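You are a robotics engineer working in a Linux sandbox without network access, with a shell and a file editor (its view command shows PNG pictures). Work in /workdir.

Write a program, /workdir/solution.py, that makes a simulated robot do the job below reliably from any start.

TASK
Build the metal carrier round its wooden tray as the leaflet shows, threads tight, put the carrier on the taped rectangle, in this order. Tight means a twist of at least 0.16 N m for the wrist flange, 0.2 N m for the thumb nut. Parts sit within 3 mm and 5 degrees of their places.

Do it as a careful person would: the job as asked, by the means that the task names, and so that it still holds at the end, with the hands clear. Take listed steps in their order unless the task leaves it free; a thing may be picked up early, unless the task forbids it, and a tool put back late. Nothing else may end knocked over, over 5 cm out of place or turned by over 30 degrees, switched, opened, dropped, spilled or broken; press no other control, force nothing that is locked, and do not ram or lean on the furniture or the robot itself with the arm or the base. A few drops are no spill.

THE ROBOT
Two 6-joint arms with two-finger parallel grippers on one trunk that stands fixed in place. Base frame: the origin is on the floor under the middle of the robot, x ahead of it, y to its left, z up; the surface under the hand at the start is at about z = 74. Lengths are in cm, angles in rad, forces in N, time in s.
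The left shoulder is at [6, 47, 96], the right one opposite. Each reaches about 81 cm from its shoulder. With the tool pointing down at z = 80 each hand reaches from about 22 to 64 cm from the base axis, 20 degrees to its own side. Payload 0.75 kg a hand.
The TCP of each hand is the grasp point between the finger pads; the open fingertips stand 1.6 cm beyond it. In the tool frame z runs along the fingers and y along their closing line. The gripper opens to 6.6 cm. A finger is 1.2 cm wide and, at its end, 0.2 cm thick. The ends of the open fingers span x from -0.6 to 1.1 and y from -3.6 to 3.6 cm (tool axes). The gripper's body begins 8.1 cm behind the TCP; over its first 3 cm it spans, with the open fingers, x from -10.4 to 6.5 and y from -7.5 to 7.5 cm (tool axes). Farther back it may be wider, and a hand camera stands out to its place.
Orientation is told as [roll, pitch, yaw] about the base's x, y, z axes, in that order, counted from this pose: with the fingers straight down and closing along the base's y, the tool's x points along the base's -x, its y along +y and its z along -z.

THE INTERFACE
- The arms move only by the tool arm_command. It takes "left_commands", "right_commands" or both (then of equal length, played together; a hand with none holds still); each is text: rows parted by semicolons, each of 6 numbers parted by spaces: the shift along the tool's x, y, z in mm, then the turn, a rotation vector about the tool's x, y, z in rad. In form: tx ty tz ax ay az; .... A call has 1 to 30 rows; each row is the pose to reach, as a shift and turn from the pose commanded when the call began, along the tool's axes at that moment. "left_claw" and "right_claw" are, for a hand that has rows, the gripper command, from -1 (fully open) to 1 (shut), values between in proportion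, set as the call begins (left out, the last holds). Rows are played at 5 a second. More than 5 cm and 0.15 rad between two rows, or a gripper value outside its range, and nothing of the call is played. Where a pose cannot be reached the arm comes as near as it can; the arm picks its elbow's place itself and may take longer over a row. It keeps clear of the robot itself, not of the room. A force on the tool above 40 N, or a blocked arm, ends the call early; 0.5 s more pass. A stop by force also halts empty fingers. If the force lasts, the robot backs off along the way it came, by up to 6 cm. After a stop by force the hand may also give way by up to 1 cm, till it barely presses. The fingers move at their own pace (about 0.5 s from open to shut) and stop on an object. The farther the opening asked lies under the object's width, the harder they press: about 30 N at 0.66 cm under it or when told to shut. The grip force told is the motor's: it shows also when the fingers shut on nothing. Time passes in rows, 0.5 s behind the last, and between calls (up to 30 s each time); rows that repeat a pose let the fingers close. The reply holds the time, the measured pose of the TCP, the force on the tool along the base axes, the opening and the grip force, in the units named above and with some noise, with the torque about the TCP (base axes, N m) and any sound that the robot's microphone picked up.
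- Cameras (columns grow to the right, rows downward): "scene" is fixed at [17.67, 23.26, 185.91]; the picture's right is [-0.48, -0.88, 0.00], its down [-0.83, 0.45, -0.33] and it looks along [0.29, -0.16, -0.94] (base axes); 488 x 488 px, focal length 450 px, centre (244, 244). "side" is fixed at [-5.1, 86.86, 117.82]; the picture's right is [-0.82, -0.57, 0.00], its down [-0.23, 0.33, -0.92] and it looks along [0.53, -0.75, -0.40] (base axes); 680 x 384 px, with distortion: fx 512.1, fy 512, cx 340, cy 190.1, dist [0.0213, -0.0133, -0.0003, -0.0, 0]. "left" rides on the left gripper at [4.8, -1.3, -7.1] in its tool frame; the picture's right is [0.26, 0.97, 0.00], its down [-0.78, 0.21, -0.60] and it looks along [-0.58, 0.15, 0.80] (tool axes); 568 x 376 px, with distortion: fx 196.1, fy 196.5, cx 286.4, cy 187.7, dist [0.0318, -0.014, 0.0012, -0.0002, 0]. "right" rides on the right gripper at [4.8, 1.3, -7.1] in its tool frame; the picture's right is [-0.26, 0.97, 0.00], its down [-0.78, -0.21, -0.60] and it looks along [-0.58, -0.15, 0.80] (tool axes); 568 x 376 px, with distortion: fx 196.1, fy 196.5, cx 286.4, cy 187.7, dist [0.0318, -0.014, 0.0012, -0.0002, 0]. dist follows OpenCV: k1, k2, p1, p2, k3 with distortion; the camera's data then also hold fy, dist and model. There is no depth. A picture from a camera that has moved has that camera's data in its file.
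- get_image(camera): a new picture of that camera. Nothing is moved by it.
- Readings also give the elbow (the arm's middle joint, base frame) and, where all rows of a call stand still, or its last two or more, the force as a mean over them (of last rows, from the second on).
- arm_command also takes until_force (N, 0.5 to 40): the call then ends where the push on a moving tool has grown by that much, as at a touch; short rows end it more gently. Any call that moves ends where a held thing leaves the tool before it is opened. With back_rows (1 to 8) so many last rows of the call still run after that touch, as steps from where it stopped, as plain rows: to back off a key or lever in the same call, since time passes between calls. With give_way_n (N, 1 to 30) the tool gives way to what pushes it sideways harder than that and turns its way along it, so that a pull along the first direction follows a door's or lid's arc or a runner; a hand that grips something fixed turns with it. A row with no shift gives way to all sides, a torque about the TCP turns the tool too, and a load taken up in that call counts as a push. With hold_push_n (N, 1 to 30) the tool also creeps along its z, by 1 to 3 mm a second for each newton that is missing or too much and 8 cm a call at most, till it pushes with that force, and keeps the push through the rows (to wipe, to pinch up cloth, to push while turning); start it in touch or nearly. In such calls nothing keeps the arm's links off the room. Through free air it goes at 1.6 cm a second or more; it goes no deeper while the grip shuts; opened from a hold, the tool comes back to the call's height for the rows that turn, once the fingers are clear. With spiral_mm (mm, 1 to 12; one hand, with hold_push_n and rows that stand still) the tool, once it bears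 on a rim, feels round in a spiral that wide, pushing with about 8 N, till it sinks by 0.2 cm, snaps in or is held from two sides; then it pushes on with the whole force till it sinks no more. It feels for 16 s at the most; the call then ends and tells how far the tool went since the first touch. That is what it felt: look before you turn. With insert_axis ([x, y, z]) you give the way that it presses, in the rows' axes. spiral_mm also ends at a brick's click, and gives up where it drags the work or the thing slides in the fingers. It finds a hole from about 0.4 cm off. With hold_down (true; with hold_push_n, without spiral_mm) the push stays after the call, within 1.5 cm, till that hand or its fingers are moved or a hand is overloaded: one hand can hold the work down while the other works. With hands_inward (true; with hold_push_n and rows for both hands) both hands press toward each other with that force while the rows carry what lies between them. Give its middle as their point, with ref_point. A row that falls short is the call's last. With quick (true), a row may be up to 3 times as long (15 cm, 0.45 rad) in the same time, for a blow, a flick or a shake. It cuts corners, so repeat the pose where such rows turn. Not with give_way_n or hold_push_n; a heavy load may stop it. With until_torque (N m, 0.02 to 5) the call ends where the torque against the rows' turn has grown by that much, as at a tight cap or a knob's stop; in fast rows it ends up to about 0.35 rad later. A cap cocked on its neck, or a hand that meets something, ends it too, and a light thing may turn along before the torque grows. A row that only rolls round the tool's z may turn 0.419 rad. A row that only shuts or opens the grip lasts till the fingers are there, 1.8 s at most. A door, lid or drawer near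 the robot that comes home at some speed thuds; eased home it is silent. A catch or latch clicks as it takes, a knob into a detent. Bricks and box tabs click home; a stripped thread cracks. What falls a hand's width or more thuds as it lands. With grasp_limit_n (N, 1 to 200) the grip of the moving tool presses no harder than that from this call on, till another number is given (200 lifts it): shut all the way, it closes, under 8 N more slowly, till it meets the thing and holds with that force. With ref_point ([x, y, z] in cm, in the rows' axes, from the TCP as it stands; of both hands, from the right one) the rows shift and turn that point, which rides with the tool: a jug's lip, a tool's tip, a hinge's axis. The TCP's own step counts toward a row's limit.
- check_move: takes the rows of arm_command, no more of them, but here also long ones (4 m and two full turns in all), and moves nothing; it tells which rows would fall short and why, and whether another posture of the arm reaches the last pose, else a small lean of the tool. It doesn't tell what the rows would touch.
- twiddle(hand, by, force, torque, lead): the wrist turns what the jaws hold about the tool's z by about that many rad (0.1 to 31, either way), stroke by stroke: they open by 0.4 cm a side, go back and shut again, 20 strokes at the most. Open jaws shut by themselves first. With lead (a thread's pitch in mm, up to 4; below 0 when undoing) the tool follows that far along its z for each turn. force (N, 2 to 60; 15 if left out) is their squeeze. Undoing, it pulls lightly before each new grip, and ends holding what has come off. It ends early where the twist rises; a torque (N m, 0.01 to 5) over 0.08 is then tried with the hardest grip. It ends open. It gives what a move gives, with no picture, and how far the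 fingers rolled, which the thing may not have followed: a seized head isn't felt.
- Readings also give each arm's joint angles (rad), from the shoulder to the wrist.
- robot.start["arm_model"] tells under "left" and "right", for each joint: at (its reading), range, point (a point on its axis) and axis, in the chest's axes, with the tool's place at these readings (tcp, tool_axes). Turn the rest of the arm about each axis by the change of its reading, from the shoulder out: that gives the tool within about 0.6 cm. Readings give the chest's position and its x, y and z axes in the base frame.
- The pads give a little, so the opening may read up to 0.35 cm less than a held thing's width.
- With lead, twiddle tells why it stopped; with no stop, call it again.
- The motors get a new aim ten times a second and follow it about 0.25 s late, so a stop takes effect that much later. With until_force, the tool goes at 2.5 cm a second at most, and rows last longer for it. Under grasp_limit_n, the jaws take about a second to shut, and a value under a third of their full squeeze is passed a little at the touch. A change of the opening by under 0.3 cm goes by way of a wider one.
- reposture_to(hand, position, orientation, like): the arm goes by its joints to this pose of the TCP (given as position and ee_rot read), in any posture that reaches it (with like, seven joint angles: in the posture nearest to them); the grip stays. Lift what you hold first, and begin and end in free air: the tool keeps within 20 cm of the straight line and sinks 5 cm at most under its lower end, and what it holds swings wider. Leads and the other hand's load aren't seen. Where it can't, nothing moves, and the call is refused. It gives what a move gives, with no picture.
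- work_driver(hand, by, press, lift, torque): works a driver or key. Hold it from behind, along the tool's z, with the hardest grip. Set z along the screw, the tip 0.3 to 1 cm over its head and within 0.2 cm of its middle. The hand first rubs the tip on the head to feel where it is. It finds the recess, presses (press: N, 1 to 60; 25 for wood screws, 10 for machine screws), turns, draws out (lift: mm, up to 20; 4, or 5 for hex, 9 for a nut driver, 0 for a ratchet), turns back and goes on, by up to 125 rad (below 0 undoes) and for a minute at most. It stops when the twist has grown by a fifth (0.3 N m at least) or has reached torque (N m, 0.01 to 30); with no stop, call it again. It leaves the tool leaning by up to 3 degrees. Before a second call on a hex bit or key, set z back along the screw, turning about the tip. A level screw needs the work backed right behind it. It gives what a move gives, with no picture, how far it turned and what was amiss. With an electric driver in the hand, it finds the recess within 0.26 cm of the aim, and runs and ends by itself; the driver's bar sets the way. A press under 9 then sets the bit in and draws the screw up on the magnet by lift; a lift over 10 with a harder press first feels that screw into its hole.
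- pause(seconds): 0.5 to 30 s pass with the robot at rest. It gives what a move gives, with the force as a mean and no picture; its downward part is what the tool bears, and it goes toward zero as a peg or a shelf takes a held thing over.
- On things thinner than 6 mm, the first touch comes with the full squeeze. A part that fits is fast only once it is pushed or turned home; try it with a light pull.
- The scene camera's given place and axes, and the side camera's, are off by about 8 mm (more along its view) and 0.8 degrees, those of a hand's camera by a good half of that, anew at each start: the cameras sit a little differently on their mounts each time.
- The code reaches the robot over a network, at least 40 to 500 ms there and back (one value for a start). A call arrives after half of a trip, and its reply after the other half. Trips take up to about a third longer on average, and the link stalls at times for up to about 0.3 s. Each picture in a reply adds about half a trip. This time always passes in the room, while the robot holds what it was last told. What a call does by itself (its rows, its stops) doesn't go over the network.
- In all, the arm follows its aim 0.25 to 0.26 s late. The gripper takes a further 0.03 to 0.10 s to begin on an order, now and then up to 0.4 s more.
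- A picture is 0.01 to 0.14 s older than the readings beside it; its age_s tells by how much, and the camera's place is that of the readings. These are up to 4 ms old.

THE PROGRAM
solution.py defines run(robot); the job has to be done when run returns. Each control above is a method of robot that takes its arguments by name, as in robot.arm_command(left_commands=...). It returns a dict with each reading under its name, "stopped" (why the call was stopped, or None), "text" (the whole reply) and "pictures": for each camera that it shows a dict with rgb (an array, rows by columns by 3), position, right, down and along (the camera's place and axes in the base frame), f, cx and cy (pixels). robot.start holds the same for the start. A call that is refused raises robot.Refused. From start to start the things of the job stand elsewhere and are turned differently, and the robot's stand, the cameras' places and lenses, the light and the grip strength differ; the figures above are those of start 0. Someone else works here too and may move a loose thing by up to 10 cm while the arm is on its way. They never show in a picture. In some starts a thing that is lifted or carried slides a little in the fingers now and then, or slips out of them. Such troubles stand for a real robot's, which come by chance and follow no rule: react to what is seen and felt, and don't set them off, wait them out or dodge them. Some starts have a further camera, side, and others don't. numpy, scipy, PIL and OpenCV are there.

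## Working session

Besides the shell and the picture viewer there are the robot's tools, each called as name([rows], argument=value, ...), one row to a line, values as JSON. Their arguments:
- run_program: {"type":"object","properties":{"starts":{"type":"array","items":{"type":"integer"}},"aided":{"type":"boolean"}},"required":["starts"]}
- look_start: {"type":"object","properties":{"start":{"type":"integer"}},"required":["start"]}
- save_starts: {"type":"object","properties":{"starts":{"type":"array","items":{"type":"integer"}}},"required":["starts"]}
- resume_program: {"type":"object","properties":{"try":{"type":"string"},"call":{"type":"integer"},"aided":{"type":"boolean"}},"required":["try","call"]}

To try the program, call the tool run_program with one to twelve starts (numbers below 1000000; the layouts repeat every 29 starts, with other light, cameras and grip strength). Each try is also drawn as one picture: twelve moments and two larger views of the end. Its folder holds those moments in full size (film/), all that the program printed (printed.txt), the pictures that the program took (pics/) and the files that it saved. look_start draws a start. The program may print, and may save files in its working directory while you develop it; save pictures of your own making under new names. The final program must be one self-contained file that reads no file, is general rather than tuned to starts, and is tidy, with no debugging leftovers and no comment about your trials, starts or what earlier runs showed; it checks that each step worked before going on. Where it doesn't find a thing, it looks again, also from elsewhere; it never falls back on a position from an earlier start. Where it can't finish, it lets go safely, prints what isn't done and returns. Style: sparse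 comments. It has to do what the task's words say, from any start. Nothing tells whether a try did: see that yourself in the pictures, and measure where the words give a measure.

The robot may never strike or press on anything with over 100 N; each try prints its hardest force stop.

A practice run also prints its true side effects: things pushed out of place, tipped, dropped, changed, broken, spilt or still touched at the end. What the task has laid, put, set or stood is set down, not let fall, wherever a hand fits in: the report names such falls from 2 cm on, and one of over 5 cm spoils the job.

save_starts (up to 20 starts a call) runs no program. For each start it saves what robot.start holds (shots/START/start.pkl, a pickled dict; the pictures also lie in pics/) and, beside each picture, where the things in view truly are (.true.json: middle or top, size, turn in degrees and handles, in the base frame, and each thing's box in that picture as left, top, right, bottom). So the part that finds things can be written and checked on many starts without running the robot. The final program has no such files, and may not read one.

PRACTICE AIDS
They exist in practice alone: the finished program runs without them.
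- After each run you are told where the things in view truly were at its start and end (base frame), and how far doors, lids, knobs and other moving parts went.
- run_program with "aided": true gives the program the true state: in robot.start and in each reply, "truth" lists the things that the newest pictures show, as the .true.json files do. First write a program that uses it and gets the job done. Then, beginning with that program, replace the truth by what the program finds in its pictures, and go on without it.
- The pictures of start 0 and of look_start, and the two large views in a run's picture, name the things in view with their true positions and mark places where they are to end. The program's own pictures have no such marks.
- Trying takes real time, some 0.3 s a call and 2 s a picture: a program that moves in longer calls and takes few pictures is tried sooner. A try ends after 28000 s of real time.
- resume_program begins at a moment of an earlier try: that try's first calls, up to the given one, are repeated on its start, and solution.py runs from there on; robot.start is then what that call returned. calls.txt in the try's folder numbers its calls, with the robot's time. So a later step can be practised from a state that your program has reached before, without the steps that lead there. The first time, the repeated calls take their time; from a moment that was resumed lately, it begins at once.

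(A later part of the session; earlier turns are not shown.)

```bash
cd /workdir && cat src/i_hands.py
```

```text
# ---------------------------------------------------------------- taking and putting

class Grips:
    """Ways to hold a thing: tool poses in its frame that bring a point of the pads to one of the given points.

    Shut with a skew on a flat thing, the pads bring it into line with them once it is free: that is held.
    """

    def __init__(self, points, yaws, leans, width, gape, above, pad, skews=(0,), askew=20.0, extra=0.0, press=0.0):
        k, yaw, lean, self.skew = grid(range(len(points)), yaws, np.radians(leans), np.radians(skews)).T
        points, canted = np.array(points, float)[k.astype(int)], Rz(yaw) @ Rx(self.skew)
        points[:, 2] += np.maximum((TIP[2] - pad[2]) * (np.cos(lean) - 1) + 0.46 * np.abs(np.sin(lean)), 0)
        self.pose, self.held = (Pose(points - R @ pad, R) for R in (canted @ Ry(lean) @ DOWN, Rz(yaw) @ Ry(lean) @ DOWN))
        self.up, self.cost = canted[:, :, 2], extra + 2 * lean ** 2 + askew * np.abs(self.skew)
        self.width, self.gape, self.above, self.pad, self.press, self.tilt = width, gape, above, pad, press, 0.0

    def __getitem__(self, i):
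        some = copy.copy(self)
        for name in ("pose", "held", "up", "cost", "skew"):
            setattr(some, name, getattr(self, name)[i])
        return some

    def over(self, pose, height):
        return pose @ self.pose.shifted(height * self.up)


LEANS, FAR = np.arange(-45, 46, 15), (15, 25, 35, 41, 45, 48, 53, -15, -30, -40, -48, -55)
HANDLES = Grips(grid((-HANDLE, HANDLE), (0, -2, 2), [HANDLE_Z]), ACROSS, LEANS[1:-1], 0.95, 3.0, 2.2, vec(0.3, 0, 0.3),
                np.outer(SIDES, (7, 18, 28, 37, 46, 55)).ravel(), 1.0)
HANDLES.cost += 0.5 * np.abs(HANDLES.pose(HANDLES.pad)[:, 1])
PLATES = Grips(grid([0], (-2.8, -1.9, 1.9, 2.8), [14.15]), ACROSS, LEANS, 0.38, 2.2, 2.1, vec(0.43, 0, 0.65),
               (0, -6, 6, -12, 12, -18, 18, -24, 24, -29, 29))
PLATES.cost += np.abs(PLATES.pose(PLATES.pad)[:, 1]) * np.where(PLATES.skew, 1.5, 0.3)
GRIPS = {
    "carrier": HANDLES[HANDLES.up[:, 0] * HANDLES.pose.p[:, 0] > 0],
    "tray": Grips([(0, s * 8.745, 1.63) for s in SIDES], ENDS, LEANS, 0.35, 1.25, 1.4, vec(0.43, 0, 1.1)),
    "cartridge": Grips([(x, 0, -0.08) for x in (-0.8, -2, -3.2, 0.2)], ENDS, LEANS, 1.85, 2.9, 1.6, vec(0.43, 0, 1.3),
                       (0, -6, 6), 40.0, press=0.15),
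    "plate": PLATES,
    "head": Grips([(0, 0, 2.0)], ENDS, LEANS, 3.55, 5.2, 3.2, vec(0.43, 0, 0.7)),
    "nut": Grips([(0, 0, 1.0)], ROUND, [0], 2.45, 3.8, 1.6, vec(0, 0, 0.85)),
    "flange": Grips([(0, 0, 3.1)], ROUND, [0], 4.1, 5.6, 2.1, vec(0, 0, 0.3)),
    "coupler": Grips([(0, 0, 1.8)], ROUND, [0], 1.45, 3.0, 2.5, vec(0.3, 0, 0.5)),
}
FETCHING = {
    "head": Grips([(0, 0, 4.0)], ROUND, FAR[:7], 0.55, 2.0, 1.5, vec(0.43, 0, 1.1), extra=8),
    "nut": Grips([(0, 0, 1.0)], ROUND, FAR, 2.45, 3.8, 1.6, vec(0.43, 0, 1.1)),
    "flange": Grips([(0, 0, 3.1)], ROUND, FAR, 4.1, 5.6, 1.9, vec(0.43, 0, 0.8)),
    "coupler": Grips([(0, 0, z) for z in (2.0, 2.6)], ROUND, FAR, 1.4, 3.0, 1.9, vec(0.43, 0, 0.9)),
}
IN_HAND = spread(0.12, 0.05, 0.12, 0.01, 0.025, 0.01)


def tipping(thing, after):
    """Grips that take a fallen round part and turn it about their closing line to the tilt given."""
    plain, rest, then = GRIPS[thing.name], tipped(thing.upright, thing.tilt)[0], tipped(thing.upright, after)[0]
    ends, turns = grid(ENDS, (0, -0.5, 0.5) if thing.period else ROUND).T
    leans = np.r_[0, np.outer(SIDES, (15, 28, 36, 41, 45, 49, 54)).ravel()]
    grips, aligned = (Grips([rest(plain.pose[0](plain.pad))], yaws, leans, plain.width, plain.gape + 0.3, thing.radius,
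                            vec(0.43, 0, 1.1)) for yaws in (ends + turns, ends))
    grips.held, grips.tilt = then @ rest.inv @ aligned.held, after
    grips.cost += 8 * bool(thing.period) * np.abs(turns).repeat(len(leans))
    balls = hand_balls("left", round(grips.gape - 0.35, 1))
    return grips[(grips.held.R[:, 2, 2] < -0.55) & (grips.held(balls[:, :3])[..., 2] > balls[:, 3]).all(1)]


def shifting(thing):
    """Grips for a round part that has rolled against something: by its ends, or the flange by its stem."""
    x, _, z = thing.shape.boxes[0, 1]
    if thing.name == "flange":
        grips = Grips([tipped(thing.upright, thing.tilt)[0](EZ)], ENDS, FAR, 2.15, 3.4, 3.2, vec(0.43, 0, 1.1))
        grips = grips[grips.pose.R[:, 0, 2] > 0]
    else:
        grips = Grips([(0, 0, z)], ACROSS, (0, *FAR), 2 * x, 2 * x + 1.3, thing.radius, vec(0.43, 0, 1.1))
    grips.tilt = thing.tilt
    return grips


def kinds(thing):
    """The sets of grips for a thing, the most useful first."""
    if thing.tilt:
        turning = [tipping(thing, after) for after in (max(thing.tilt - PI / 2, 0.0), thing.tilt)]
        return turning + [shifting(thing)] * (thing.tilt < PI)
    return [kind[thing.name] for kind in (GRIPS, FETCHING) if thing.name in kind]


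def variants(thing):
    """The turns about the upright that leave a thing as it is."""
    return Pose(R=Rz(np.arange(0, 2 * PI - 0.01, thing.period or PI / 12)))


class Hands(Bench):
    """Picks things up, sets them down, and passes them over the table from arm to arm."""

    def effort(self, arm, thing, poses, height):
        return np.maximum(arm.strain(poses, thing.weight), arm.strain(poses.shifted(height * EZ)))

    def passable(self, arm, room, poses, way, gap=-0.03):
        """Which tool poses the hand can come to from that far off."""
        free, way = np.ones(len(poses.p), bool), way + 0 * poses.p
        for share in (0, 0.4, 1):
            free[free] = room(joints(arm.name, poses[free].shifted(share * way[free]))) > gap
        return free

    def usable(self, arm, thing, grips, pose):
        """Those of the grips by which an arm can take a thing at that pose, the cheapest first."""
        grips, height = grips[:], grips.above + 1
        grips.cost = grips.cost + self.effort(arm, thing, pose @ grips.pose, height)
        grips = grips[np.argsort(grips.cost)[:min(160, np.isfinite(grips.cost).sum())]]
        room = self.room(arm, *[thing] * (thing is not self.carrier), width=grips.gape)
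        return grips[self.passable(arm, room, pose @ grips.pose, height * grips.up @ pose.R.T)]

    def landing(self, arm, thing, grips, targets, height, gape, gap=-0.03):
        """Cost, grip and target of the cheapest way to put a thing, held by one of the grips, at one of the targets."""
        k, g = grid(range(len(targets.p)), range(len(grips.cost))).T.astype(int)
        poses = targets[k] @ grips.held[g]
        cost = grips.cost[g] + self.effort(arm, thing, poses, height)
        order = np.argsort(cost)[:np.isfinite(cost).sum()]
        room = self.room(arm, thing, width=gape - 0.35)
        for some in np.split(order, range(24, len(order), 24)):
            for i in some[self.passable(arm, room, poses[some], height * EZ, gap)]:
                return cost[i], grips[g[i]], k[i]
        return np.inf, None, None

    def come_to(self, arm, thing, grip):
        """Brings the open fingers round a thing."""
        if abs(arm.width - grip.gape) > 0.2:
            arm.jaws(grip.gape)
        self.travel(arm, grip.over(thing.pose, grip.above + 1))
        for _ in range(3):
            self.measure([self.picture(arm)], thing)
            goal, over = (grip.over(thing.pose, height) for height in (0, grip.above))
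            if not np.isfinite(arm.strain(goal)) or self.room(arm, thing, width=grip.gape)(joints(arm.name, goal)[None]) < -0.3:
                raise Trouble(f"the {thing.name} has to be taken another way")
            near = norm((arm.pose.p - over.p)[:2]) < 0.5 + norm(grip.up[:2])
            arm.line(over, 0.8)
            if near:
                break
        arm.settle(over, within=0.15, height=0.4, tries=3)
        done = arm.line(goal, 0.6, free=False)
        if done and arm.pose.p[2] > goal.p[2] + 0.3:
            done = arm.line(goal.shifted(max(goal.p[2] - arm.pose.p[2], -0.7) * EZ), 0.3, free=False)
        if not done or arm.pose.p[2] > goal.p[2] + 0.45:
            raise Trouble(f"the fingers do not get round the {thing.name}")
        arm.settle(goal, within=0.11, height=0.12 + grip.press, tries=4)
        if grip.press:
            arm.line(arm.pose.shifted(-grip.press * (1 + (thing.play is ASTRAY)) * EZ), 0.3, free=False)
            arm.rest()

    def grasp(self, arm, thing, grip):
        self.come_to(arm, thing, grip)
        gently = bool(grip.skew) and thing in self.plates
        shut = arm.jaws(0, 8 if gently else 5, grasp_limit_n=13 if gently else 200)
        if shut and arm.width > grip.width + 0.2:
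            shut = arm.rest(4)
        if not shut or arm.squeeze < 5 or not -0.35 < arm.width - grip.width < 0.3 + 2 * abs(grip.skew) * gently:
            if thing.base and thing.play is ASTRAY and abs(arm.width - grip.width) > 0.6 * grip.width:
                self.dismiss(thing)
            self.let_go(arm, grip.gape, grip.above + 1)
            raise Trouble(f"the fingers miss the {thing.name}")
        arm.grip = grip

    def take(self, arm, thing, grip, lift=3.8):
        self.grasp(arm, thing, grip)
        thing.origin = thing.pose
        rel = grip.held.inv if grip.skew else arm.pose.inv @ thing.pose @ grip.pose @ grip.held.inv
        rel = rel.shifted(-rel(grip.held(grip.pad))[1] * EY)
        swing = lever(rel.p - grip.pad)
        thing.ride(arm, rel, swing @ IN_HAND @ swing.T * (1 if thing.period or thing.tilt else 0.3))
        thing.tip(grip.tilt)
        arm.bear(thing.weight)
        arm.rise(lift, 0.5)
        if grip.skew:
            arm.jaws(0, 4, grasp_limit_n=200)
        self.glance(arm)

    def glance(self, arm):
        """Sees how the hand holds a thing; where it does not show, the jaws' word is taken."""
        self.check_hold(arm)
        with contextlib.suppress(Unseen):
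            self.measure([self.picture(arm)], self.holding(arm))

    def let_go(self, arm, opening, height):
        arm.bear(0)
        arm.rest()
        arm.jaws(opening, 4, grasp_limit_n=200)
        arm.rise(height, 0.6)

    def set_down(self, arm, target):
        thing = self.holding(arm)
        self.travel(arm, (target @ thing.rel.inv).shifted(2.8 * EZ))
        self.glance(arm)
        goal = target @ thing.rel.inv
        arm.line(goal.shifted(0.8 * EZ), 0.8)
        arm.line(goal.shifted(-0.25 * EZ), 0.35, free=False)
        thing.stand(thing.pose)
        self.let_go(arm, arm.grip.gape, arm.grip.above + 1)
        self.measure([self.picture(arm)], thing)

    def free_spots(self, thing, keep_out=()):
        """Poses at which a thing would stand clear of the table's edge, of the other things and of these shapes."""
        lo, hi = self.table.min(0), self.table.max(0)
        at = grid(np.arange(lo[0], hi[0], 2.0), np.arange(lo[1], hi[1], 2.0), np.arange(0, thing.period or 0.1, PI / 12))
        at = at[np.min([norm(at[:, :2] - s[:2], axis=1) for s in SHOULDER.values()], 0) < 66]
        half, spots = thing.shape.boxes[0, 1, :2], flat(*at.T)
        r = min(*half, 2.5)
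        feet = grid(*(np.linspace(-s, s, 1 + int(s)) for s in half - r), [1])
        spots = spots[self.inland(spots(feet)).min(1) > r + 1.5]
        boxes = boxes_of([(t.shape, t.pose) for t in self.placed(thing, *self.arms)] + list(keep_out))
        return spots[np.concatenate([box_gaps(boxes, spots[i:i + 300](feet), r) for i in range(0, len(spots.p), 300)]) > 2.3]

    def relay_plan(self, thing, taker, suits, keep_out=(), sets=None):
        """Arm, grip and target that bring a thing to a place that suits, or else nearer to the taker; and if it suits."""
        choices = []
        for arm, kind in itertools.product(self.arms, sets or kinds(thing)):
            grips = self.usable(arm, thing, kind, thing.pose)
            if not thing.period:
                grips = grips[np.sort(np.unique(grips.held.R[:, 2].round(2), axis=0, return_index=True)[1])]
            choices += [(arm, grip) for grip in grips[:6]]
        with self.supposing():
            thing.tip(kind.tilt)
            return self.best_relay(thing, taker, suits, keep_out, choices)

    def best_relay(self, thing, taker, suits, keep_out, choices):
        spots, turns, grips = self.free_spots(thing, keep_out), variants(thing)[::1 if thing.period else 2], kinds(thing)[0]
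        worth = np.min([g.cost + taker.strain(spots @ g.pose, thing.weight) for g in grips[::6 if thing.side else 1]], 0)
        worth = np.minimum(worth + 0.02 * norm(spots.p - thing.pose.p, axis=1), norm(spots.p - SHOULDER[taker.name], axis=1) / 3)
        plans = []
        for arm, grip in choices:
            near = np.flatnonzero(norm((spots.p - SHOULDER[arm.name])[:, :2], axis=1) < 73)
            near = near[np.argsort(worth[near])[:8000 if thing.tilt else 700]]
            cost = arm.strain(spots[near][:, None] @ turns @ grip.held, thing.weight).min(1)
            cost = worth[near] + 0.4 * (grip.cost + cost)
            plans += [(c, i, arm, grip) for c, i in zip(cost, near) if c < np.inf]
        tried, chosen = [], None
        for _, i, arm, grip in sorted(plans, key=lambda plan: plan[0]):
            key = np.r_[spots.p[i, :2], 8 * spots[i].yaw, 9 * (arm is taker), 9 * grip.held.R[2]]
            if tried and norm(key - tried, axis=1).min() < 3.5:
                continue
            tried.append(key)
            k = self.landing(arm, thing, grip[None], spots[i] @ turns, 2.5, grip.gape)[2]
            if k is not None and suits(spots[i]):
                return (arm, grip, spots[i] @ turns[k]), True
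            if k is not None and not chosen and norm(spots.p[i] - thing.pose.p) > 6:
                chosen = arm, grip, spots[i] @ turns[k]
            if len(tried) > (80 if chosen else 400):
                break
        return chosen, False

    def graspable(self, thing):
        return any(self.usable(arm, thing, kind, thing.pose).cost.size for arm in self.arms for kind in kinds(thing))

    def carry(self, thing, arm, grip, target):
        self.carrying = arm
        self.take(arm, thing, grip)
        self.set_down(arm, target)
        self.carrying = None

    def make_way(self, thing, taker, keep_out):
        """Moves another loose thing that keeps both hands from this one."""
        def frees(pose):
            with self.supposing():
                other.stand(pose)
                return self.graspable(thing)

        for other in self.loose():
            if other is not thing and frees(flat(999, 0)):
                plan, good = self.relay_plan(other, taker, frees, keep_out)
                if good:
                    return self.carry(other, *plan)

    def relay(self, thing, taker, suits=lambda pose: True, keep_out=(), anyhow=True):
        """Tells whether the thing was moved."""
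        if anyhow and not self.graspable(thing):
            self.make_way(thing, taker, keep_out)
        plan, good = self.relay_plan(thing, taker, suits, keep_out)
        if good or plan and anyhow:
            self.carry(thing, *plan)
            return True
        return False

    def set_upright(self, thing, taker):
        """Stands a fallen round part up again, by a right angle at a time, and from another place if need be."""
        def suits(pose):
            return self.usable(taker, thing, kinds(thing)[0], pose).cost.min(initial=9) < 6

        for _ in range(6):
            if not thing.tilt:
                return
            if not self.graspable(thing):
                self.make_way(thing, taker, ())
            plan = next(filter(None, (self.relay_plan(thing, taker, suits, sets=[kind])[0] for kind in kinds(thing))), None)
            if not plan:
                break
            self.carry(thing, *plan)
            if not self.confirm(thing):
                raise Unseen(thing)
        raise Trouble(f"the {thing.name} has fallen over")
```

```bash
cd /workdir && cat src/j_carrier.py src/l_run.py && sed -n 1,250p src/k_job.py
```

```text
# ---------------------------------------------------------------- sliding the carrier

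FOOT = np.array([(-10.6, -9.4), (-4, -10.8), (4, -10.8), (10.6, -9.4), (10.6, -5), (13.6, -4.5), (13.6, 4.5), (10.6, 5),
                 (10.6, 9.4), (-10.6, 9.4), (-10.6, 5), (-13.6, 4.5), (-13.6, -4.5), (-10.6, -5)])
FOOT = np.r_[np.linspace(FOOT, np.roll(FOOT, 1, 0), 4, endpoint=False).reshape(-1, 2), grid((-5, 5), (-5, 5))]
FOOT = np.c_[FOOT, np.full(len(FOOT), 0.2)]


def glide(*poses):
    """Table poses in small steps from one of these to the next."""
    out = [np.r_[poses[0].p[:2], poses[0].yaw][None]]
    for pose in poses[1:]:
        last = out[-1][-1]
        d = np.r_[pose.p[:2] - last[:2], wrap(pose.yaw - last[2])]
        out.append(np.linspace(last, last + d, 2 + int(norm(d * (1, 1, 13)) / 0.7))[1:])
    return flat(*np.vstack(out).T)


def trail(start, goal, side, bow):
    """Table poses along a curve on which the carrier follows the handle on that side like a trailer."""
    t = np.linspace(0, 1, 90)[:, None]
    pull = side * norm(goal.p - start.p) / 3
    a, b, c, d = start.p, start.p + bow[0] * pull * start.R[:, 0], goal.p - bow[1] * pull * goal.R[:, 0], goal.p
    at = (1 - t) ** 3 * a + 3 * t * (1 - t) ** 2 * b + 3 * t * t * (1 - t) * c + t ** 3 * d
    heading = side * ((1 - t) ** 2 * (b - a) + 2 * t * (1 - t) * (c - b) + t * t * (d - c))
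    return flat(*at.T[:2], np.arctan2(heading[:, 1], heading[:, 0]))


class Mover(Hands):
    """Slides the carrier over the table by its handles."""

    def berth(self, poses):
        """The gap between the carrier at these poses and the table's edge or the things that stay where they are."""
        boxes = boxes_of((t.shape, t.pose) for t in self.placed(self.carrier, *self.arms, *self.loose()))
        gaps = [box_gaps(boxes, poses[i:i + 200](FOOT), 0) for i in range(0, len(poses.p), 200)]
        return np.minimum(np.concatenate(gaps), self.inland(poses.p) - 10.5)

    def course(self, goal, tries=1):
        """Of so many free paths for the carrier the one with the least in its way, or None."""
        start, paths = self.carrier.pose, []
        need = min(1.5, self.berth(start[None])[0] - 0.2, self.berth(goal[None])[0] - 0.2)
        for wide in np.linspace(0, 1, 120):
            shares = 0.5 + wide * rng.uniform(-0.5, 0.5, 2).repeat(3)
            middle = start.nudged(shares * goal.minus(start) + 9 * wide * rng.normal(size=6) * (1, 1, 0, 0, 0, 0.02))
            path = glide(start, middle, goal)
            if self.berth(path).min() > need - wide:
                paths.append(path)
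            if len(paths) == tries:
                break
        return min(paths, key=lambda path: len(path.p) + 25 * len(self.in_way(path)), default=None)

    def swept(self, path):
        return [(self.carrier.shape, pose) for pose in path[::-3]]

    def in_way(self, path):
        boxes = boxes_of(self.swept(path))
        return [t for t in self.loose() if box_gaps(boxes, t.pose(t.shape.balls()[:, :3]), t.shape.balls()[:, 3]) < 1.2]

    def towing(self, path, side=0):
        """The arm and grip that take the carrier farthest along a path, and through how many of its poses."""
        plans = []
        for arm in self.arms:
            grips = self.usable(arm, self.carrier, GRIPS["carrier"], path[0])
            for grip in grips[side * grips.pose.p[:, 0] >= 0]:
                cost = grip.cost + arm.strain(path @ grip.pose)
                n = np.argmax(np.r_[cost, np.inf] > max(7, cost[0] + 1))
                plans.append((cost[:n].max() - 30 * n / len(cost), n, arm, grip))
        best = None
        for score, n, arm, grip in sorted(plans, key=lambda plan: plan[0])[:40]:
            if best and best[0] <= score:
                break
            gaps = self.room(arm, self.carrier, width=grip.gape)(joints(arm.name, path[:n] @ grip.pose))
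            free = np.argmax(np.r_[gaps, -9] < min(0.8, gaps[0] - 0.2))
            score += 30 * (n - free) / len(path.p)
            if free >= min(5, len(path.p)) and not (best and best[0] <= score):
                best = score, arm, grip, free
        return best and best[1:]

    def drag(self, path, side=0, within=0.6):
        """Slides the carrier along a path for as far as one grip takes it and it keeps to the path."""
        carrier = self.carrier
        plan = self.towing(path, side) or self.towing(path)
        if not plan:
            raise Trouble("neither hand gets at the carrier's handles")
        arm, grip, n = plan
        self.grasp(arm, carrier, grip)
        rel, handle = carrier.pose.inv @ arm.pose, grip.pose(grip.pad)

        def pull(poses):
            done = arm.follow([np.r_[[arm.angles], joints(arm.name, poses @ rel)]], 0.7, free=False)
            carrier.stand(arm.pose @ rel.inv)
            swing = lever(-carrier.pose.R @ handle)
            carrier.mark.cov = swing @ spread(0.5, 0.5, 0.01, 0.001, 0.001, 0.1) @ swing.T
            if not self.spot(self.picture(arm), carrier, least=0.015, whole=True):
                raise Unseen(carrier)
            return done and arm.width > 0.5 and norm(arm.pose(grip.pad) - carrier.pose(handle)) < 1.5

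        try:
            for i in range(1, n, 20):
                stretch_of = path[i:min(i + 20, n)]
                if not pull(stretch_of) or norm(carrier.pose.minus(stretch_of[-1]) * (1, 1, 0, 0, 0, 13)) > 3.5:
                    return
            lead = np.zeros(3)
            for _ in range(4 * (n == len(path.p))):
                miss = (path[-1](handle) - carrier.pose(handle)) * (1, 1, 0)
                lead = lead + 0.8 * miss
                if norm(miss) < within or not pull(glide(carrier.pose, path[-1].shifted(lead))[1:]):
                    return
        finally:
            arm.rest()
            arm.jaws(grip.gape, 4)
            arm.line(arm.pose.shifted((grip.above + 0.5) * carrier.pose.R @ grip.up), 0.8, free=False)

    def review(self):
        """Makes sure from above that the loose things still are where they were."""
        for arm in self.arms:
            self.park(arm)
        view = self.picture(self.scene)
        for thing in [t for t in (self.carrier, self.tray, *self.loose()) if t.mark]:
            fit = self.fit(view, thing, thing.pose, thing.mark.cov + spread(0.3, 0.3, 0.01, 0.001, 0.001, 0.01), True)
            if (fit.part < 0.3 or fit.share + fit.tint < 1.4) and (not self.confirm(thing) or thing.tilt):
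                raise Unseen(thing)

    def shift_carrier(self, goal):
        path, drags = None, 0
        for _ in range(12):
            if norm(goal.minus(self.carrier.pose) * (1, 1, 0, 0, 0, 13)) < 1.6 + 0.5 * drags:
                return
            self.review()
            path = path or self.course(goal, 12)
            if path is None:
                raise Trouble("the carrier has no free way")
            blocking = self.in_way(path)
            if not blocking:
                self.drag(path)
                drags += 1
            if not any([self.relay(thing, self.builder, keep_out=self.swept(path)) for thing in blocking]):
                path = None
        raise Trouble("the carrier does not get to its place")

    def station(self, cost, suits):
        """The cheapest free place for the carrier that suits; cost rates an array of poses."""
        now = self.carrier.pose
        spots = flat(*grid(np.arange(26, 66, 1.5), np.arange(-45, 46, 1.5), now.yaw + np.arange(-7, 8) * PI / 12).T)
        price = cost(spots) + 0.03 * norm(spots.p - now.p, axis=1) + 0.8 * np.abs(wrap(spots.yaw - now.yaw))
        spots, price = spots[np.isfinite(price)], price[np.isfinite(price)]
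        gap = self.berth(spots)
        price = np.where(gap > 1.2, price + np.maximum(3.5 - gap, 0), np.inf)
        for i in peaks(np.c_[spots.p, 12 * spots.R[:, :2, 0]], -price, 2.5, 60):
            if self.course(spots[i]) is not None:
                with self.supposing():
                    for thing in self.in_way(spots[i][None]):
                        thing.lose()
                    self.carrier.stand(spots[i])
                    if suits():
                        return spots[i]
        raise Trouble("there is no place to build the carrier")

    def deliver(self):
        """Slides the carrier onto the middle of the rectangle."""
        carrier, handles = self.carrier, vec((-HANDLE, 0, 0), (HANDLE, 0, 0))
        self.confirm(self.tape)
        for _ in range(12):
            goals = self.tape.pose @ variants(self.tape) @ Pose((0, 0.7, 0))
            start = carrier.pose
            goal = goals[np.argmax(goals.R[:, :, 0] @ start.R[:, 0])]
            misses = norm((goal(handles) - start(handles))[:, :2], axis=1)
            if misses.max() < 0.3:
                return
            path, side = glide(start, goal), SIDES[misses.argmax()]
            if norm(goal.p - start.p) > 12:
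                side = np.sign((goal.p - start.p) @ goal.R[:, 0])
                paths = [trail(start, goal, side, bow) for bow in grid((1, 0.7, 0.45), (1, 1.4))]
                path = max(paths, key=lambda poses: min(self.berth(poses).min(), 1))
                if self.berth(path).min() < 0:
                    path, side = self.course(goal), 0
            self.drag(path, side, 0.12)
            view = self.look(carrier.pose.p + 6 * EZ, 30, 38) if norm(goal.p - carrier.pose.p) < 6 else None
            if view:
                self.spot(view, self.tape)
                self.measure([view], carrier)
        raise Trouble("the carrier does not come to rest on the rectangle")


def run(robot):
    job = Job(robot)
    steps = job.steps()
    for i, (_, step) in enumerate(steps):
        try:
            step()
        except (Trouble, robot.Refused) as trouble:
            job.undone += [f"{', '.join(name for name, _ in steps[i:])} ({trouble})"]
            break
    job.withdraw()
    print("Not done: " + "; ".join(job.undone) if job.undone else "The carrier is built and stands on the rectangle.")


# ---------------------------------------------------------------- the job

TOP = FRAME + 15.0
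HOVER, STROKE, LEAD, WRIST_FRICTION = 0.7, 2.85, 0.1, 0.055
SEARCH = np.r_[[(0, 0, 0)] * 2, circle((0, 0, 0), 0.11, 5)[[0, 2, 4, 1, 3]], circle((0, 0, 0), 0.2, 5)[[0, 2, 4, 1, 3]]]
SEATED = spread(0.1, 0.1, 0.03, 0.002, 0.002, 0.01)


class Seat:
    """The place of a part on its base.

    The part first meets something at the height of the mouth and slides down to that of the floor, which is seen to
    within slack. Its points have to be brought within so much of their places, or else it is swayed by so much along x
    and y. The other hand's camera watches from that try on. The fingers open to gape. A thread has to take that twist.
    """

    def __init__(self, base, at, mouth, points, within, gape, yaw=0.0, play=SEATED, floor=0.0, slack=0.3,
                 sway=(0.25, 0.25), watched=None, twist=0.0):
        self.base, self.rel, self.mouth, self.floor, self.slack = base, Pose(at, Rz(yaw)), mouth, floor, slack
        self.points, self.within, self.sway, self.gape = np.array(points, float), within, sway, gape
        self.play, self.watched, self.twist, self.thing = play, watched, twist, None

    @property
    def pose(self):
        return self.base.pose @ self.rel

    def nearest(self, thing, pose):
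        """The seated pose that is nearest to a pose of the thing."""
        rel = self.pose.inv @ pose
        if thing.name == "cartridge":
            return self.pose @ Pose(R=Rx(np.arctan2(rel.R[2, 1], rel.R[2, 2])))
        return self.pose @ Pose(R=Rz(rel.yaw - (wrap(rel.yaw, thing.period) if thing.period else 0)))

    def miss(self, thing):
        """How a thing lies off the seat, in the seat's axes."""
        return both(self.pose.R.T) @ thing.pose.minus(self.nearest(thing, thing.pose))

    def holds(self, thing):
        miss = self.miss(thing)
        return np.abs(miss[:2]).max() < 0.6 and -0.6 < miss[2] < self.floor + self.slack and norm(miss[3:]) < 0.065

    def adopt(self, thing, play):
        """Lets a thing ride on the base where it is, turned by its symmetry to match the seat."""
        thing.ride(self.base, self.base.pose.inv @ thing.pose @ self.nearest(thing, thing.pose).inv @ self.pose, play)


class Job(Mover):
    def __init__(self, robot):
        super().__init__(robot)
        self.builder, self.witness, self.undone = self.left, [], []
        carrier, head = self.carrier, self.head
        axis, ends, feet = [(0, 0, 0)], [(-6.8, 0, 0), (6.8, 0, 0)], [(0, -6, 0), (0, 6, 0)]
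        self.tray_seat = Seat(carrier, (0, 0, FRAME), 2.2, oblong(7.3, 6, 0), 0.08, 1.2, sway=(0.5, 0.4), watched=0)
        self.grooves = [Seat(self.tray, (0, PITCH * (i - 2), 1.35), 1.85, ends, 0.09,
                             2.8 if i % 4 else 2.3, PI * i, IN_GROOVE, 0, 0.5, (0.4, 0.2), 1) for i in range(5)]
        self.slots = [Seat(carrier, (s * SLOT, 0, FRAME), 2.3, feet, 0.08, 1.4, sway=None,
                           play=spread(0.04, 0.08, 0.03, 0.003, 0.02, 0.005), watched=0) for s in SIDES]
        self.head_seat = Seat(carrier, (0, 0, TOP), ROD_TOP - TOP, [(-ROD, 0, 0), (ROD, 0, 0)], 0.06, 5.2, sway=(0.4, 0.4),
                              play=spread(0.03, 0.03, 0.04, 0.01, 0.003, 0.003), watched=0)
        self.rods = [Seat(head, (s * ROD, 0, 0.78), ROD_TOP - TOP - 0.78, axis, 0.05, 3.3, floor=0.6, twist=0.2) for s in SIDES]
        self.stud = Seat(head, (0, 0, 3.26), 1.34, axis, 0.05, 5.2, floor=0.55, twist=0.16)
        self.nipples = [Seat(head, (s * NIPPLE, 0, 3.16), 1.14, axis, 0.05, 2.6, floor=0.45) for s in SIDES]
        self.seats = {"tray": [self.tray_seat], "cartridge": self.grooves, "plate": self.slots, "head": [self.head_seat],
                      "nut": self.rods, "flange": [self.stud], "coupler": self.nipples}
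        self.nests = {"cartridge": [Seat(self.pad, t.home.p, 0.75, ends, 0.15, 2.8, yaw, IN_GROOVE, 0, 0.5)
                                    for t in self.cartridges for yaw in ENDS],
                      "plate": [Seat(self.rack, t.home.p, 1.8, feet, 0.08, 1.4, sway=None, watched=0) for t in self.plates]}
        self.nooks += [(name, s.base, s.rel.shifted(s.floor * EZ)) for name in self.seats for s in self.seats[name]]

    def prepare(self):
        self.survey()
        for arm in self.arms:
            self.calibrate(arm, 6)
        for thing in self.missing():
            self.find(thing)
        self.builder = min(self.arms, key=lambda arm: norm(self.pad.pose.p - SHOULDER[arm.name]))
        for thing in self.loose():
            seen = any(s.mark is thing.mark and s.eye is not self.scene and s.share > 0.8 for s in self.sightings)
            if not seen and not self.confirm(thing):
                self.dismiss(thing)
                self.find(thing)
        self.find_tips()

    def find_tips(self):
        """Sees which way each cartridge points."""
        unsure = [t for t in self.cartridges if t.base is self.pad]
        for _ in range(5):
            view = self.look(self.pad.pose.p + EZ, 22, 30)
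            if view and self.spot(view, self.pad):
                for thing in list(unsure):
                    play = turned(thing.play, self.pad.pose.R)
                    fits = [self.fit(view, thing, pose, 2 * play) for pose in thing.pose @ Pose(R=Rz(ENDS))]
                    worse, better = sorted(fits, key=lambda fit: fit.score)
                    if better.part > 0.6 and better.score > max(0.95, worse.score + 0.15):
                        thing.ride(self.pad, thing.home @ Pose(R=Rz(ENDS[fits.index(better)])), thing.play)
                        unsure.remove(thing)
            if not unsure:
                return
        raise Trouble("the cartridges are not made out")

    def route_to(self, thing, seat, pose=None):
        """Cost and grip of the builder's cheapest way to take a thing straight to a seat."""
        grips = self.usable(self.builder, thing, GRIPS[thing.name], pose or thing.pose)
        grips = grips if thing.period else grips[:1]
        return self.landing(self.builder, thing, grips, seat.pose @ variants(thing), seat.mouth + 1.5, seat.gape)[:2]

    def pairing(self, things, seats):
        """The things in the order of the seats that they go to most easily."""
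        costs = np.array([[min(self.route_to(t, seat)[0], 99 - 5 * i) for t in things] for i, seat in enumerate(seats)])
        return [things[i] for i in linear_sum_assignment(costs)[1]]

    def handy(self, thing, seat):
        """A test of poses: whether the builder could easily take the thing from there to the seat."""
        return lambda pose: self.route_to(thing, seat, pose)[0] < 6

    def free_nests(self, thing):
        """The empty places of a thing's holder, those farthest from the side plates first."""
        others = [t.pose.p for t in self.placed(thing) if t.name == thing.name]
        nests = [nest for nest in self.nests.get(thing.name, ()) if all(norm(p - nest.pose.p) > 1.5 for p in others)]
        return sorted(nests, key=lambda nest: -norm(nest.pose.p - self.rack.pose.p))

    def regrip(self, thing, seat):
        """Moves a thing within its holder to where it can be taken better; tells whether it could."""
        for nest in self.free_nests(thing):
            grip = self.route_to(thing, nest)[1]
            if grip and self.route_to(thing, seat, nest.pose)[1]:
                self.take(self.builder, thing, grip)
                self.lodge(thing, nest)
                return True
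        return False

    def fetch(self, things, seat):
        """Gets one of the things into the builder's hand, held so that it can go to the seat."""
        if any(t.on(self.carrier) for t in things):
            things = [t for t in things if t.on(self.carrier)]
        elif seat in self.grooves:
            things = self.pairing(things, [s for s in self.grooves if not s.thing])[:1]
        for _ in range(4):
            cost, grip, thing = min(((*self.route_to(t, seat), t) for t in things), key=lambda plan: plan[0])
            if cost < (7 if thing.name in FETCHING else np.inf):
                return self.take(self.builder, thing, grip)
            nearest = sorted(things, key=lambda t: norm(t.pose.p - seat.pose.p))
            if not any(self.relay(t, self.builder, self.handy(t, seat)) if t.name in FETCHING else self.regrip(t, seat)
                       for t in nearest):
                break
        if not grip:
            for thing in things:
                if thing.play is ASTRAY:
                    self.dismiss(thing)
            raise Trouble(f"the {things[0].name} cannot be brought to its place")
        self.take(self.builder, thing, grip)

    def target(self, arm, targets, height, gape):
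        """That of the targets to which the hand gets what it holds best, or None."""
        thing, grip = self.holding(arm), copy.copy(arm.grip)
        grip.held = thing.rel.inv
        for gap in (-0.03, -0.45):
            k = self.landing(arm, thing, grip[None], targets, height, gape, gap)[2]
            if k is not None:
                return targets[k]
        return None

    def put_aside(self, arm, anyhow=False):
        """Puts what the hand holds back into its holder, or on the table near by."""
        thing = self.holding(arm)
        for nest in self.free_nests(thing) * (not anyhow):
            if self.target(arm, nest.pose @ variants(thing), nest.mouth + 1.5, nest.gape):
                return self.lodge(thing, nest)
        if anyhow or thing.name not in self.nests:
            spots = self.free_spots(thing).shifted(0.95 * (thing in self.cartridges) * EZ)
            spots = spots[np.argsort(norm(spots.p - thing.pose.p, axis=1))[:400]][:, None] @ variants(thing)
            target = self.target(arm, Pose(spots.p.reshape(-1, 3), spots.R.reshape(-1, 3, 3)), 2.5, arm.grip.gape)
            if target:
                return self.set_down(arm, target)
        raise Trouble(f"there is no place to put the {thing.name} down")

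    def way_in(self, arm, thing, seat, targets):
        """The best of these seated poses; a thing that cannot go to any of them as it is held is put aside."""
        target = self.target(arm, targets, seat.mouth + 1.5, seat.gape)
        if not target:
            self.put_aside(arm)
            raise Trouble(f"the {thing.name} has to be taken anew")
        return target

    def watch(self, arm, thing):
        """Brings the other hand's camera to where it sees what this hand's own tells least."""
        def rate(sights):
            in_line = np.maximum(0.5 - np.abs(unit(sights) @ arm.pose.R[:, 1]), 0)
            return 50 * (unit(sights)[:, 2] - 0.6) ** 2 + (25 if upright else 8) * in_line + 0.3 * norm(sights, axis=1)

        upright, other = thing in self.plates, self.other(arm)
        other.jaws(OPEN, 2)
        self.witness = [other] * bool(self.approach(thing.pose.p + 3 * upright * EZ, 22, 38, [other], 1.0, rate))

    def sight(self, arm, thing, seat):
        """The tool's pose with the thing seated, by what the cameras show of both."""
        self.check_hold(arm)
        self.measure([self.picture(eye) for eye in self.witness + [arm]], thing, seat.base)
        return seat.nearest(thing, thing.pose) @ thing.rel.inv

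    def align(self, arm, thing, seat):
        """Brings a thing near the mouth of its seat; gives the tool's pose with the thing seated."""
        for _ in range(4):
            goal = self.sight(arm, thing, seat)
            self.way_in(arm, thing, seat, seat.nearest(thing, thing.pose)[None])
            over, points = goal.shifted((seat.mouth + HOVER) * EZ), thing.rel(seat.points)
            miss = over(points) - arm.pose(points)
            if np.abs(miss).max() < 0.65:
                break
            if miss[:, 2].max() > 0.3:
                arm.rise(miss[:, 2].max() + 0.2)
            arm.line(over.shifted(0.2 * EZ), 0.6)
        return goal

    def feel(self, arm, thing, seat):
        """Sways a thing to and fro through its place under a light push."""
        t = np.linspace(0, 1, 31)[1:, None]
        bearing = PI * t + rng.uniform(0, PI)
        path = np.sin(6 * PI * t) * np.c_[np.cos(bearing), np.sin(bearing)]
        path = (path * seat.sway) @ seat.pose.R[:, :2].T
        down = thing.pose.p - arm.pose(-WRIST * EZ)
        arm.press(3)
        arm.sway(np.cross(down, path) / (down @ down))

    def lower(self, arm, thing, seat, goal):
        """Goes down by short stages, feeling round where it is held up; tells whether it got to the floor."""
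        def height():
            return (arm.pose @ thing.rel).p[2] - (goal @ thing.rel).p[2]

        patience = 2 if thing.period else 1
        for _ in range(16):
            before = height()
            arm.line(goal.shifted(max(before - 0.75, seat.floor - 0.3) * EZ), 0.3, free=False)
            if arm.snapped or height() < seat.floor + seat.slack - 0.02 - 0.1 * (height() < before - 0.1):
                return True
            if height() > before - 0.2:
                if not patience:
                    return False
                patience -= 1
                if seat.sway:
                    self.feel(arm, thing, seat)
        return False

    def click(self, arm, seat):
        """Pushes a coupler on, harder each time; once it is heard to latch, the fingers open under a light push."""
        for force in (5, 8, 11):
            if not arm.snapped:
                arm.press(force)
```

```bash
cd /workdir && sed -n 251,560p src/k_job.py; cat dv/e9.py
```

```text
        if arm.snapped:
            arm.press(1)
            arm.play(arm.aim.shifted(np.zeros((4, 3))), seat.gape)
            if not arm.snapped:
                arm.jaws(0, 4)
        return arm.snapped

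    def aim(self, arm, thing, seat, offset):
        """Holds a thing right over the mouth of its seat; gives the tool's pose with the thing seated."""
        for _ in range(1 + 2 * len(self.witness)):
            goal, points = self.align(arm, thing, seat).shifted(offset), thing.rel(seat.points)
            before = arm.pose(points)
            arm.settle(goal.shifted((seat.mouth - 0.1) * EZ), points, seat.within, 0.2, 10, HOVER, 0.015)
            if np.abs(arm.pose(points) - before).max() < 0.25:
                break
        return goal

    def insert(self, arm, thing, seat):
        """Dips a thing into the mouth of its seat, again and again round it if need be, and lowers it."""
        for i, offset in enumerate(SEARCH):
            if i == seat.watched:
                self.watch(arm, thing)
            arm.snapped = False
            goal = self.aim(arm, thing, seat, offset)
            arm.dip(goal.p[2] + seat.mouth - 0.6)
            if self.lower(arm, thing, seat, goal):
                if seat in self.nipples:
                    if self.click(arm, seat):
                        return thing.put(seat.nearest(thing, thing.pose))
                else:
                    self.sight(arm, thing, seat)
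                    if seat.holds(thing):
                        return
            arm.rise(goal.p[2] + seat.mouth + HOVER + 0.2 - arm.pose.p[2], 0.5)
        raise Trouble(f"the {thing.name} does not go into its place")

    def inspect(self, thing, seat):
        """Makes sure that a thing that has been let go sits right, looking from elsewhere if it does not seem to."""
        views = [self.picture(eye) for eye in self.witness + [self.builder]]
        for more in (True, True, False):
            try:
                self.measure(views, thing)
                if seat.holds(thing):
                    return
            except Unseen:
                if not more:
                    raise
            if more:
                thing.rel = thing.home
                views = list(filter(None, [self.look(thing.pose.p + EZ, 14 + thing.radius, 22 + thing.radius)])) or views
        raise Trouble(f"the {thing.name} does not sit right")

    def lodge(self, thing, seat):
        """Puts the thing that the builder holds into a seat, and sees that it is there."""
        arm, self.witness = self.builder, []
        target = self.way_in(arm, thing, seat, seat.pose @ variants(thing))
        self.travel(arm, (target @ thing.rel.inv).shifted((seat.mouth + 2.3) * EZ))
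        self.insert(arm, thing, seat)
        if thing in self.plates:
            arm.settle(seat.nearest(thing, thing.pose) @ thing.rel.inv, within=0.08, height=0.5, lean=0.03)
        seat.adopt(thing, 4 * SEATED + seat.play + spread(0, 0, 0.3 * seat.floor, 0, 0, 0))
        self.let_go(arm, seat.gape, arm.grip.above + 1)
        if seat in self.nipples and not arm.snapped:
            raise Trouble("the coupler has come unlatched")
        self.inspect(thing, seat)
        thing.home, thing.play = seat.rel.shifted(seat.floor * bool(seat.twist) * EZ), seat.play

    def install(self, things, seat):
        if self.holding(self.builder) not in things:
            self.fetch(things, seat)
        thing = self.holding(self.builder)
        self.lodge(thing, seat)
        seat.thing = thing

    def poise(self, seat, spun, aside=0.0):
        """Brings the open fingers round a screwed part, with the wrist rolled so far and the part aside of its axis."""
        arm, thing, grips = self.builder, seat.thing, GRIPS[seat.thing.name][:]
        grips.gape, grips.pad, grips.pose = seat.gape, grips.pad + aside * EX, grips.pose @ Pose(-aside * EX)
        rolls = SIGN[arm.name] * (joints(arm.name, thing.pose @ grips.pose)[:, 5] - arm.x[5])
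        grip = grips[np.argmin(np.abs(rolls - spun))]
        self.come_to(arm, thing, grip)
        return grip

    def unhand(self, seat, grip):
        """Lets go of a screwed part; twisting the flange may have turned the whole carrier."""
        self.let_go(self.builder, seat.gape, grip.above + 1)
        if seat is self.stud:
            self.carrier.stand(self.carrier.pose, 0.4, 0.2)
            self.confirm(self.carrier)

    def screw(self, seat, gap=-1.0):
        """Runs a part down its thread stroke by stroke, till that gap is left or it is snug."""
        arm, thing = self.builder, seat.thing
        thing.play = seat.play + spread(0, 0, 0.1, 0, 0, 0)
        grip = self.poise(seat, 0.15 - STROKE)
        for _ in range(13):
            arm.jaws(0, 4)
            start, height = arm.spun, thing.home.p[2] - seat.rel.p[2]
            if abs(arm.width - grip.width) > 0.3:
                break
            angle = min(STROKE - start, 2 * PI * max(height - gap, 0) / LEAD)
            snug = not arm.roll(angle, 0.4 if height > 0.15 else 0.28, until_torque=0.12) or arm.twist > 0.19
            drop = LEAD * (arm.spun - start) / (2 * PI)
            thing.rel = thing.home = thing.home.shifted(-min(height, drop) * EZ)
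            if snug or height - drop < gap + 0.02:
                return self.unhand(seat, grip)
            arm.jaws(seat.gape)
            arm.roll(-STROKE - arm.spun)
            with contextlib.suppress(Unseen):
                self.measure([self.picture(arm)], thing)
            arm.settle(Pose((thing.pose @ grip.pose).p, Rz(arm.pose.yaw + PI) @ DOWN), [grip.pad], 0.12, 0.2, 4, lean=0.025)
        self.unhand(seat, grip)
        raise Trouble(f"the {thing.name} does not run down its thread")

    def wrench(self, seat):
        """Turns a snug part on by small steps, in the middle of the pads.

        Gives the twist that it took, and whether that is ample or all that the fingers can give.
        """
        arm, felt, narrowest, done = self.builder, [0.0, 0.0], OPEN, False
        grip = self.poise(seat, -1.0, TIP[0])
        arm.jaws(0, 5)
        while len(felt) < 16 and abs(arm.width - grip.width) < 0.3 and not done:
            narrowest = min(narrowest, arm.width)
            arm.roll(0.1, 0.04, 4, TIP[0])
            felt.append(arm.twist - WRIST_FRICTION)
            done = min(felt[-2:]) > seat.twist + 0.1
            if arm.width > narrowest + 0.035 and max(felt) > 0.8 * seat.twist and not done:
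                done = arm.roll(0.38, about=TIP[0])
        self.unhand(seat, grip)
        return np.sort(felt)[-2:].mean(), done

    def tighten(self, seat):
        best = 0.0
        for _ in range(5):
            twist, done = self.wrench(seat)
            best = max(best, twist)
            if done and best > seat.twist:
                break
            if twist < 0.08:
                self.screw(seat)
        self.witness, seat.floor, seat.thing.home = [], 0.05, seat.rel
        self.inspect(seat.thing, seat)
        if best < seat.twist:
            self.undone.append(f"a {seat.thing.name} took a twist of only {best:.2f} N m")

    def fasten(self, things, seats):
        """Screws parts on. None is tightened before all are down, as one nut alone would lever the head up."""
        for seat in seats:
            self.fill(things, seats[:1 + seats.index(seat)])
            self.persist(self.screw, seat, -1.0 if seat is seats[-1] else 0.17)
        for seat in seats[:-1]:
            self.persist(self.screw, seat)
        for seat in seats:
            self.persist(self.tighten, seat)

    def built(self, thing):
        return any(seat.thing is thing for seat in self.seats.get(thing.name, ()))

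    def recover(self, trouble):
        """Frees the hands of what they do not hold, and finds again what has gone astray."""
        for arm in self.arms:
            if arm not in self.parked:
                if not self.holding(arm) and arm.width < 1.2:
                    arm.jaws(1.4)
                if self.room(arm)(arm.angles[None]) < 0.5:
                    arm.rise(2.5)
        if isinstance(trouble, Unseen):
            thing, root = trouble.thing, trouble.thing.stack[0]
            thing.last = thing.pose.p
            if thing.base in self.arms:
                thing.play = 2 * thing.play
            elif not self.confirm(root):
                root.lose()
            elif thing is not root and not self.built(thing) and not self.confirm(thing):
                thing.origin = thing.pose
                thing.lose()
        if self.carrying and self.holding(self.carrying):
            self.put_aside(self.carrying)
        self.carrying = None
        for thing in self.missing():
            self.find(thing)
        for thing in self.loose():
            self.set_upright(thing, self.builder)

    def persist(self, step, *args):
        trouble = None
        for tries_left in reversed(range(8)):
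            try:
                if trouble:
                    self.recover(trouble)
                return step(*args)
            except Trouble as new:
                trouble = new
                if not tries_left or isinstance(new, Lost):
                    raise

    def fill(self, things, seats):
        for seat in seats:
            if not seat.thing:
                self.persist(self.install, [t for t in things if not self.built(t)], seat)

    def place_for_tray(self):
        arm, seat = self.builder, self.tray_seat

        def cost(spots):
            grips = self.usable(arm, self.tray, GRIPS["tray"], self.tray.pose)
            seats = spots[:, None] @ seat.rel @ variants(self.tray)
            return np.min([g.cost + arm.strain(seats @ g.held).min(1) for g in grips] + [np.full(len(spots.p), 99)], 0)

        if self.route_to(self.tray, seat)[0] > 8:
            self.shift_carrier(self.station(cost, lambda: self.route_to(self.tray, seat)[0] < 6))

    def gather(self, station):
        """Fetches early the parts that the carrier, built at that place, would cut off."""
        @contextlib.contextmanager
        def finished():
            names = list(self.seats)
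            earlier = [zip([t for t in self.things if t.name == name], self.seats[name])
                       for name in names[names.index("plate"):names.index(thing.name)]]
            with self.supposing(*itertools.chain(*earlier)):
                for other in self.loose():
                    if other is not thing:
                        other.lose()
                self.carrier.stand(station)
                yield self.seats[thing.name]

        def handy(pose):
            with finished() as seats:
                return all(self.handy(thing, seat)(pose) for seat in seats)

        def later():
            twins = [t for t in self.things if t.name == thing.name and t is not thing]
            with finished() as seats, self.supposing(*zip(twins, seats)):
                return self.relay_plan(thing, self.builder, self.handy(thing, seats[-1]))

        swept = self.swept(self.course(station, 12) or station[None])
        for thing in self.loose():
            for _ in range(3):
                plan, good = (None, True) if handy(thing.pose) else later()
                if good or not self.relay(thing, self.builder, handy, swept, not plan):
                    break

    def place_for_building(self):
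        def cost(spots):
            wrists = spots(vec((-ROD, 0, TOP + 5 + WRIST), (ROD, 0, TOP + 5 + WRIST), (0, 0, TOP + 9 + WRIST)))
            reach = norm(wrists - SHOULDER[self.builder.name], axis=2)
            askew = 2 * np.abs(wrap(spots.yaw - self.tape.pose.yaw, PI))
            return np.where(reach.max(1) < 58, ((np.maximum(reach - 51, 0) / 2.5) ** 2).sum(1) + askew, np.inf)

        def suits():
            if not all(any(self.route_to(t, seat)[1] for t in self.cartridges) for seat in self.grooves):
                return False
            with self.supposing():
                for seat in self.slots:
                    cost, plate = min(((self.route_to(t, seat)[0], t) for t in self.plates if t.on(self.rack)),
                                      key=lambda plan: plan[0])
                    plate.ride(seat.base, seat.rel, seat.play)
                    if cost == np.inf:
                        return False
            here = self.carrier.pose
            with self.supposing(*zip(self.plates, self.slots), (self.head, self.head_seat)):
                return self.towing(glide(here, here.shifted(8 * unit(self.tape.pose.p - here.p))))

        station = self.station(cost, suits)
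        self.gather(station)
        self.shift_carrier(station)
        self.gather(self.carrier.pose)

    def withdraw(self):
        """Puts down what the hands still hold, and takes them clear."""
        for arm in self.arms:
            for anyhow in (False, True):
                with contextlib.suppress(Trouble, self.robot.Refused):
                    if self.holding(arm):
                        self.put_aside(arm, anyhow)
        for arm in self.arms:
            with contextlib.suppress(Trouble, self.robot.Refused):
                self.park(arm)

    def steps(self):
        return [("finding the parts", self.prepare),
                ("room for the tray", lambda: self.persist(self.place_for_tray)),
                ("the tray", lambda: self.fill([self.tray], [self.tray_seat])),
                ("room for building", lambda: self.persist(self.place_for_building)),
                ("the cartridges", lambda: self.fill(self.cartridges, self.grooves)),
                ("the side plates", lambda: self.fill(self.plates, self.slots)),
                ("the head", lambda: self.fill([self.head], [self.head_seat])),
                ("the thumb nuts", lambda: self.fasten(self.nuts, self.rods)),
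                ("the flange", lambda: self.fasten([self.flange], [self.stud])),
                ("the couplers", lambda: self.fill(self.couplers, self.nipples)),
                ("the carrier onto the rectangle", lambda: self.persist(self.deliver))]
def rec(B,trouble,f=Job.recover):
    D.cpu+=1
    if D.cpu>10 or D.t>1500: say('* TROUBLE',trouble); raise RuntimeError('stop')
    f(B,trouble)
Job.recover=rec
def main(robot):
    B=Job(robot); D.B=B; s=which(robot) or 0; rs=np.random.default_rng(s)
    try:
        play_steps(B,0,0); snap(B)
        L=[B.nuts[s%2],B.flange,B.couplers[s%2]]; L=L[s%3:]+L[:s%3]
        for t in L:
            if D.t>950: break
            done=[]
            def step():
                if done: return
                opts=[(g.cost[0],a,g[0]) for a in B.arms for k in kinds(t) for g in [B.usable(a,t,k,t.pose)] if len(g.cost)]
                if not opts: return
                _,arm,g=min(opts,key=lambda o:o[0]); B.take(arm,t,g)
                sp=B.free_spots(t); sp=sp[(B.inland(sp.p)>12)&(norm((sp.p-SHOULDER[arm.name])[:,:2],axis=1)<54)]
                sp=sp[np.argsort(norm(sp.p-t.pose.p,axis=1))[:150]]
                n=600; d=rs.normal(size=(n,3))*(1,1,0); R=exp(unit(d)*rs.uniform(.5,1.1,(n,1)))
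                P=Pose(sp.p[rs.integers(len(sp.p),size=n)]+rs.uniform(6,16,(n,1))*EZ,R)@t.rel.inv
                k=B.best(arm,P,rs.uniform(0,3,n),2.5)
                B.travel(arm,P[k]); say('* DROP',t.name,fmt(t.pose)); arm.jaws(g.gape+1,5); done.append(1); B.check_hold(arm)
                t.lose(); raise Trouble('dropped')
            B.persist(step); B.look(t.pose.p); say('* RESULT',t.name,fmt(t.pose),t.tilt,[(x['centre'],x.get('tilt')) for x in tr(t.name)])
        B.withdraw(); say('* END',B.undone)
    finally: snap(B)
```

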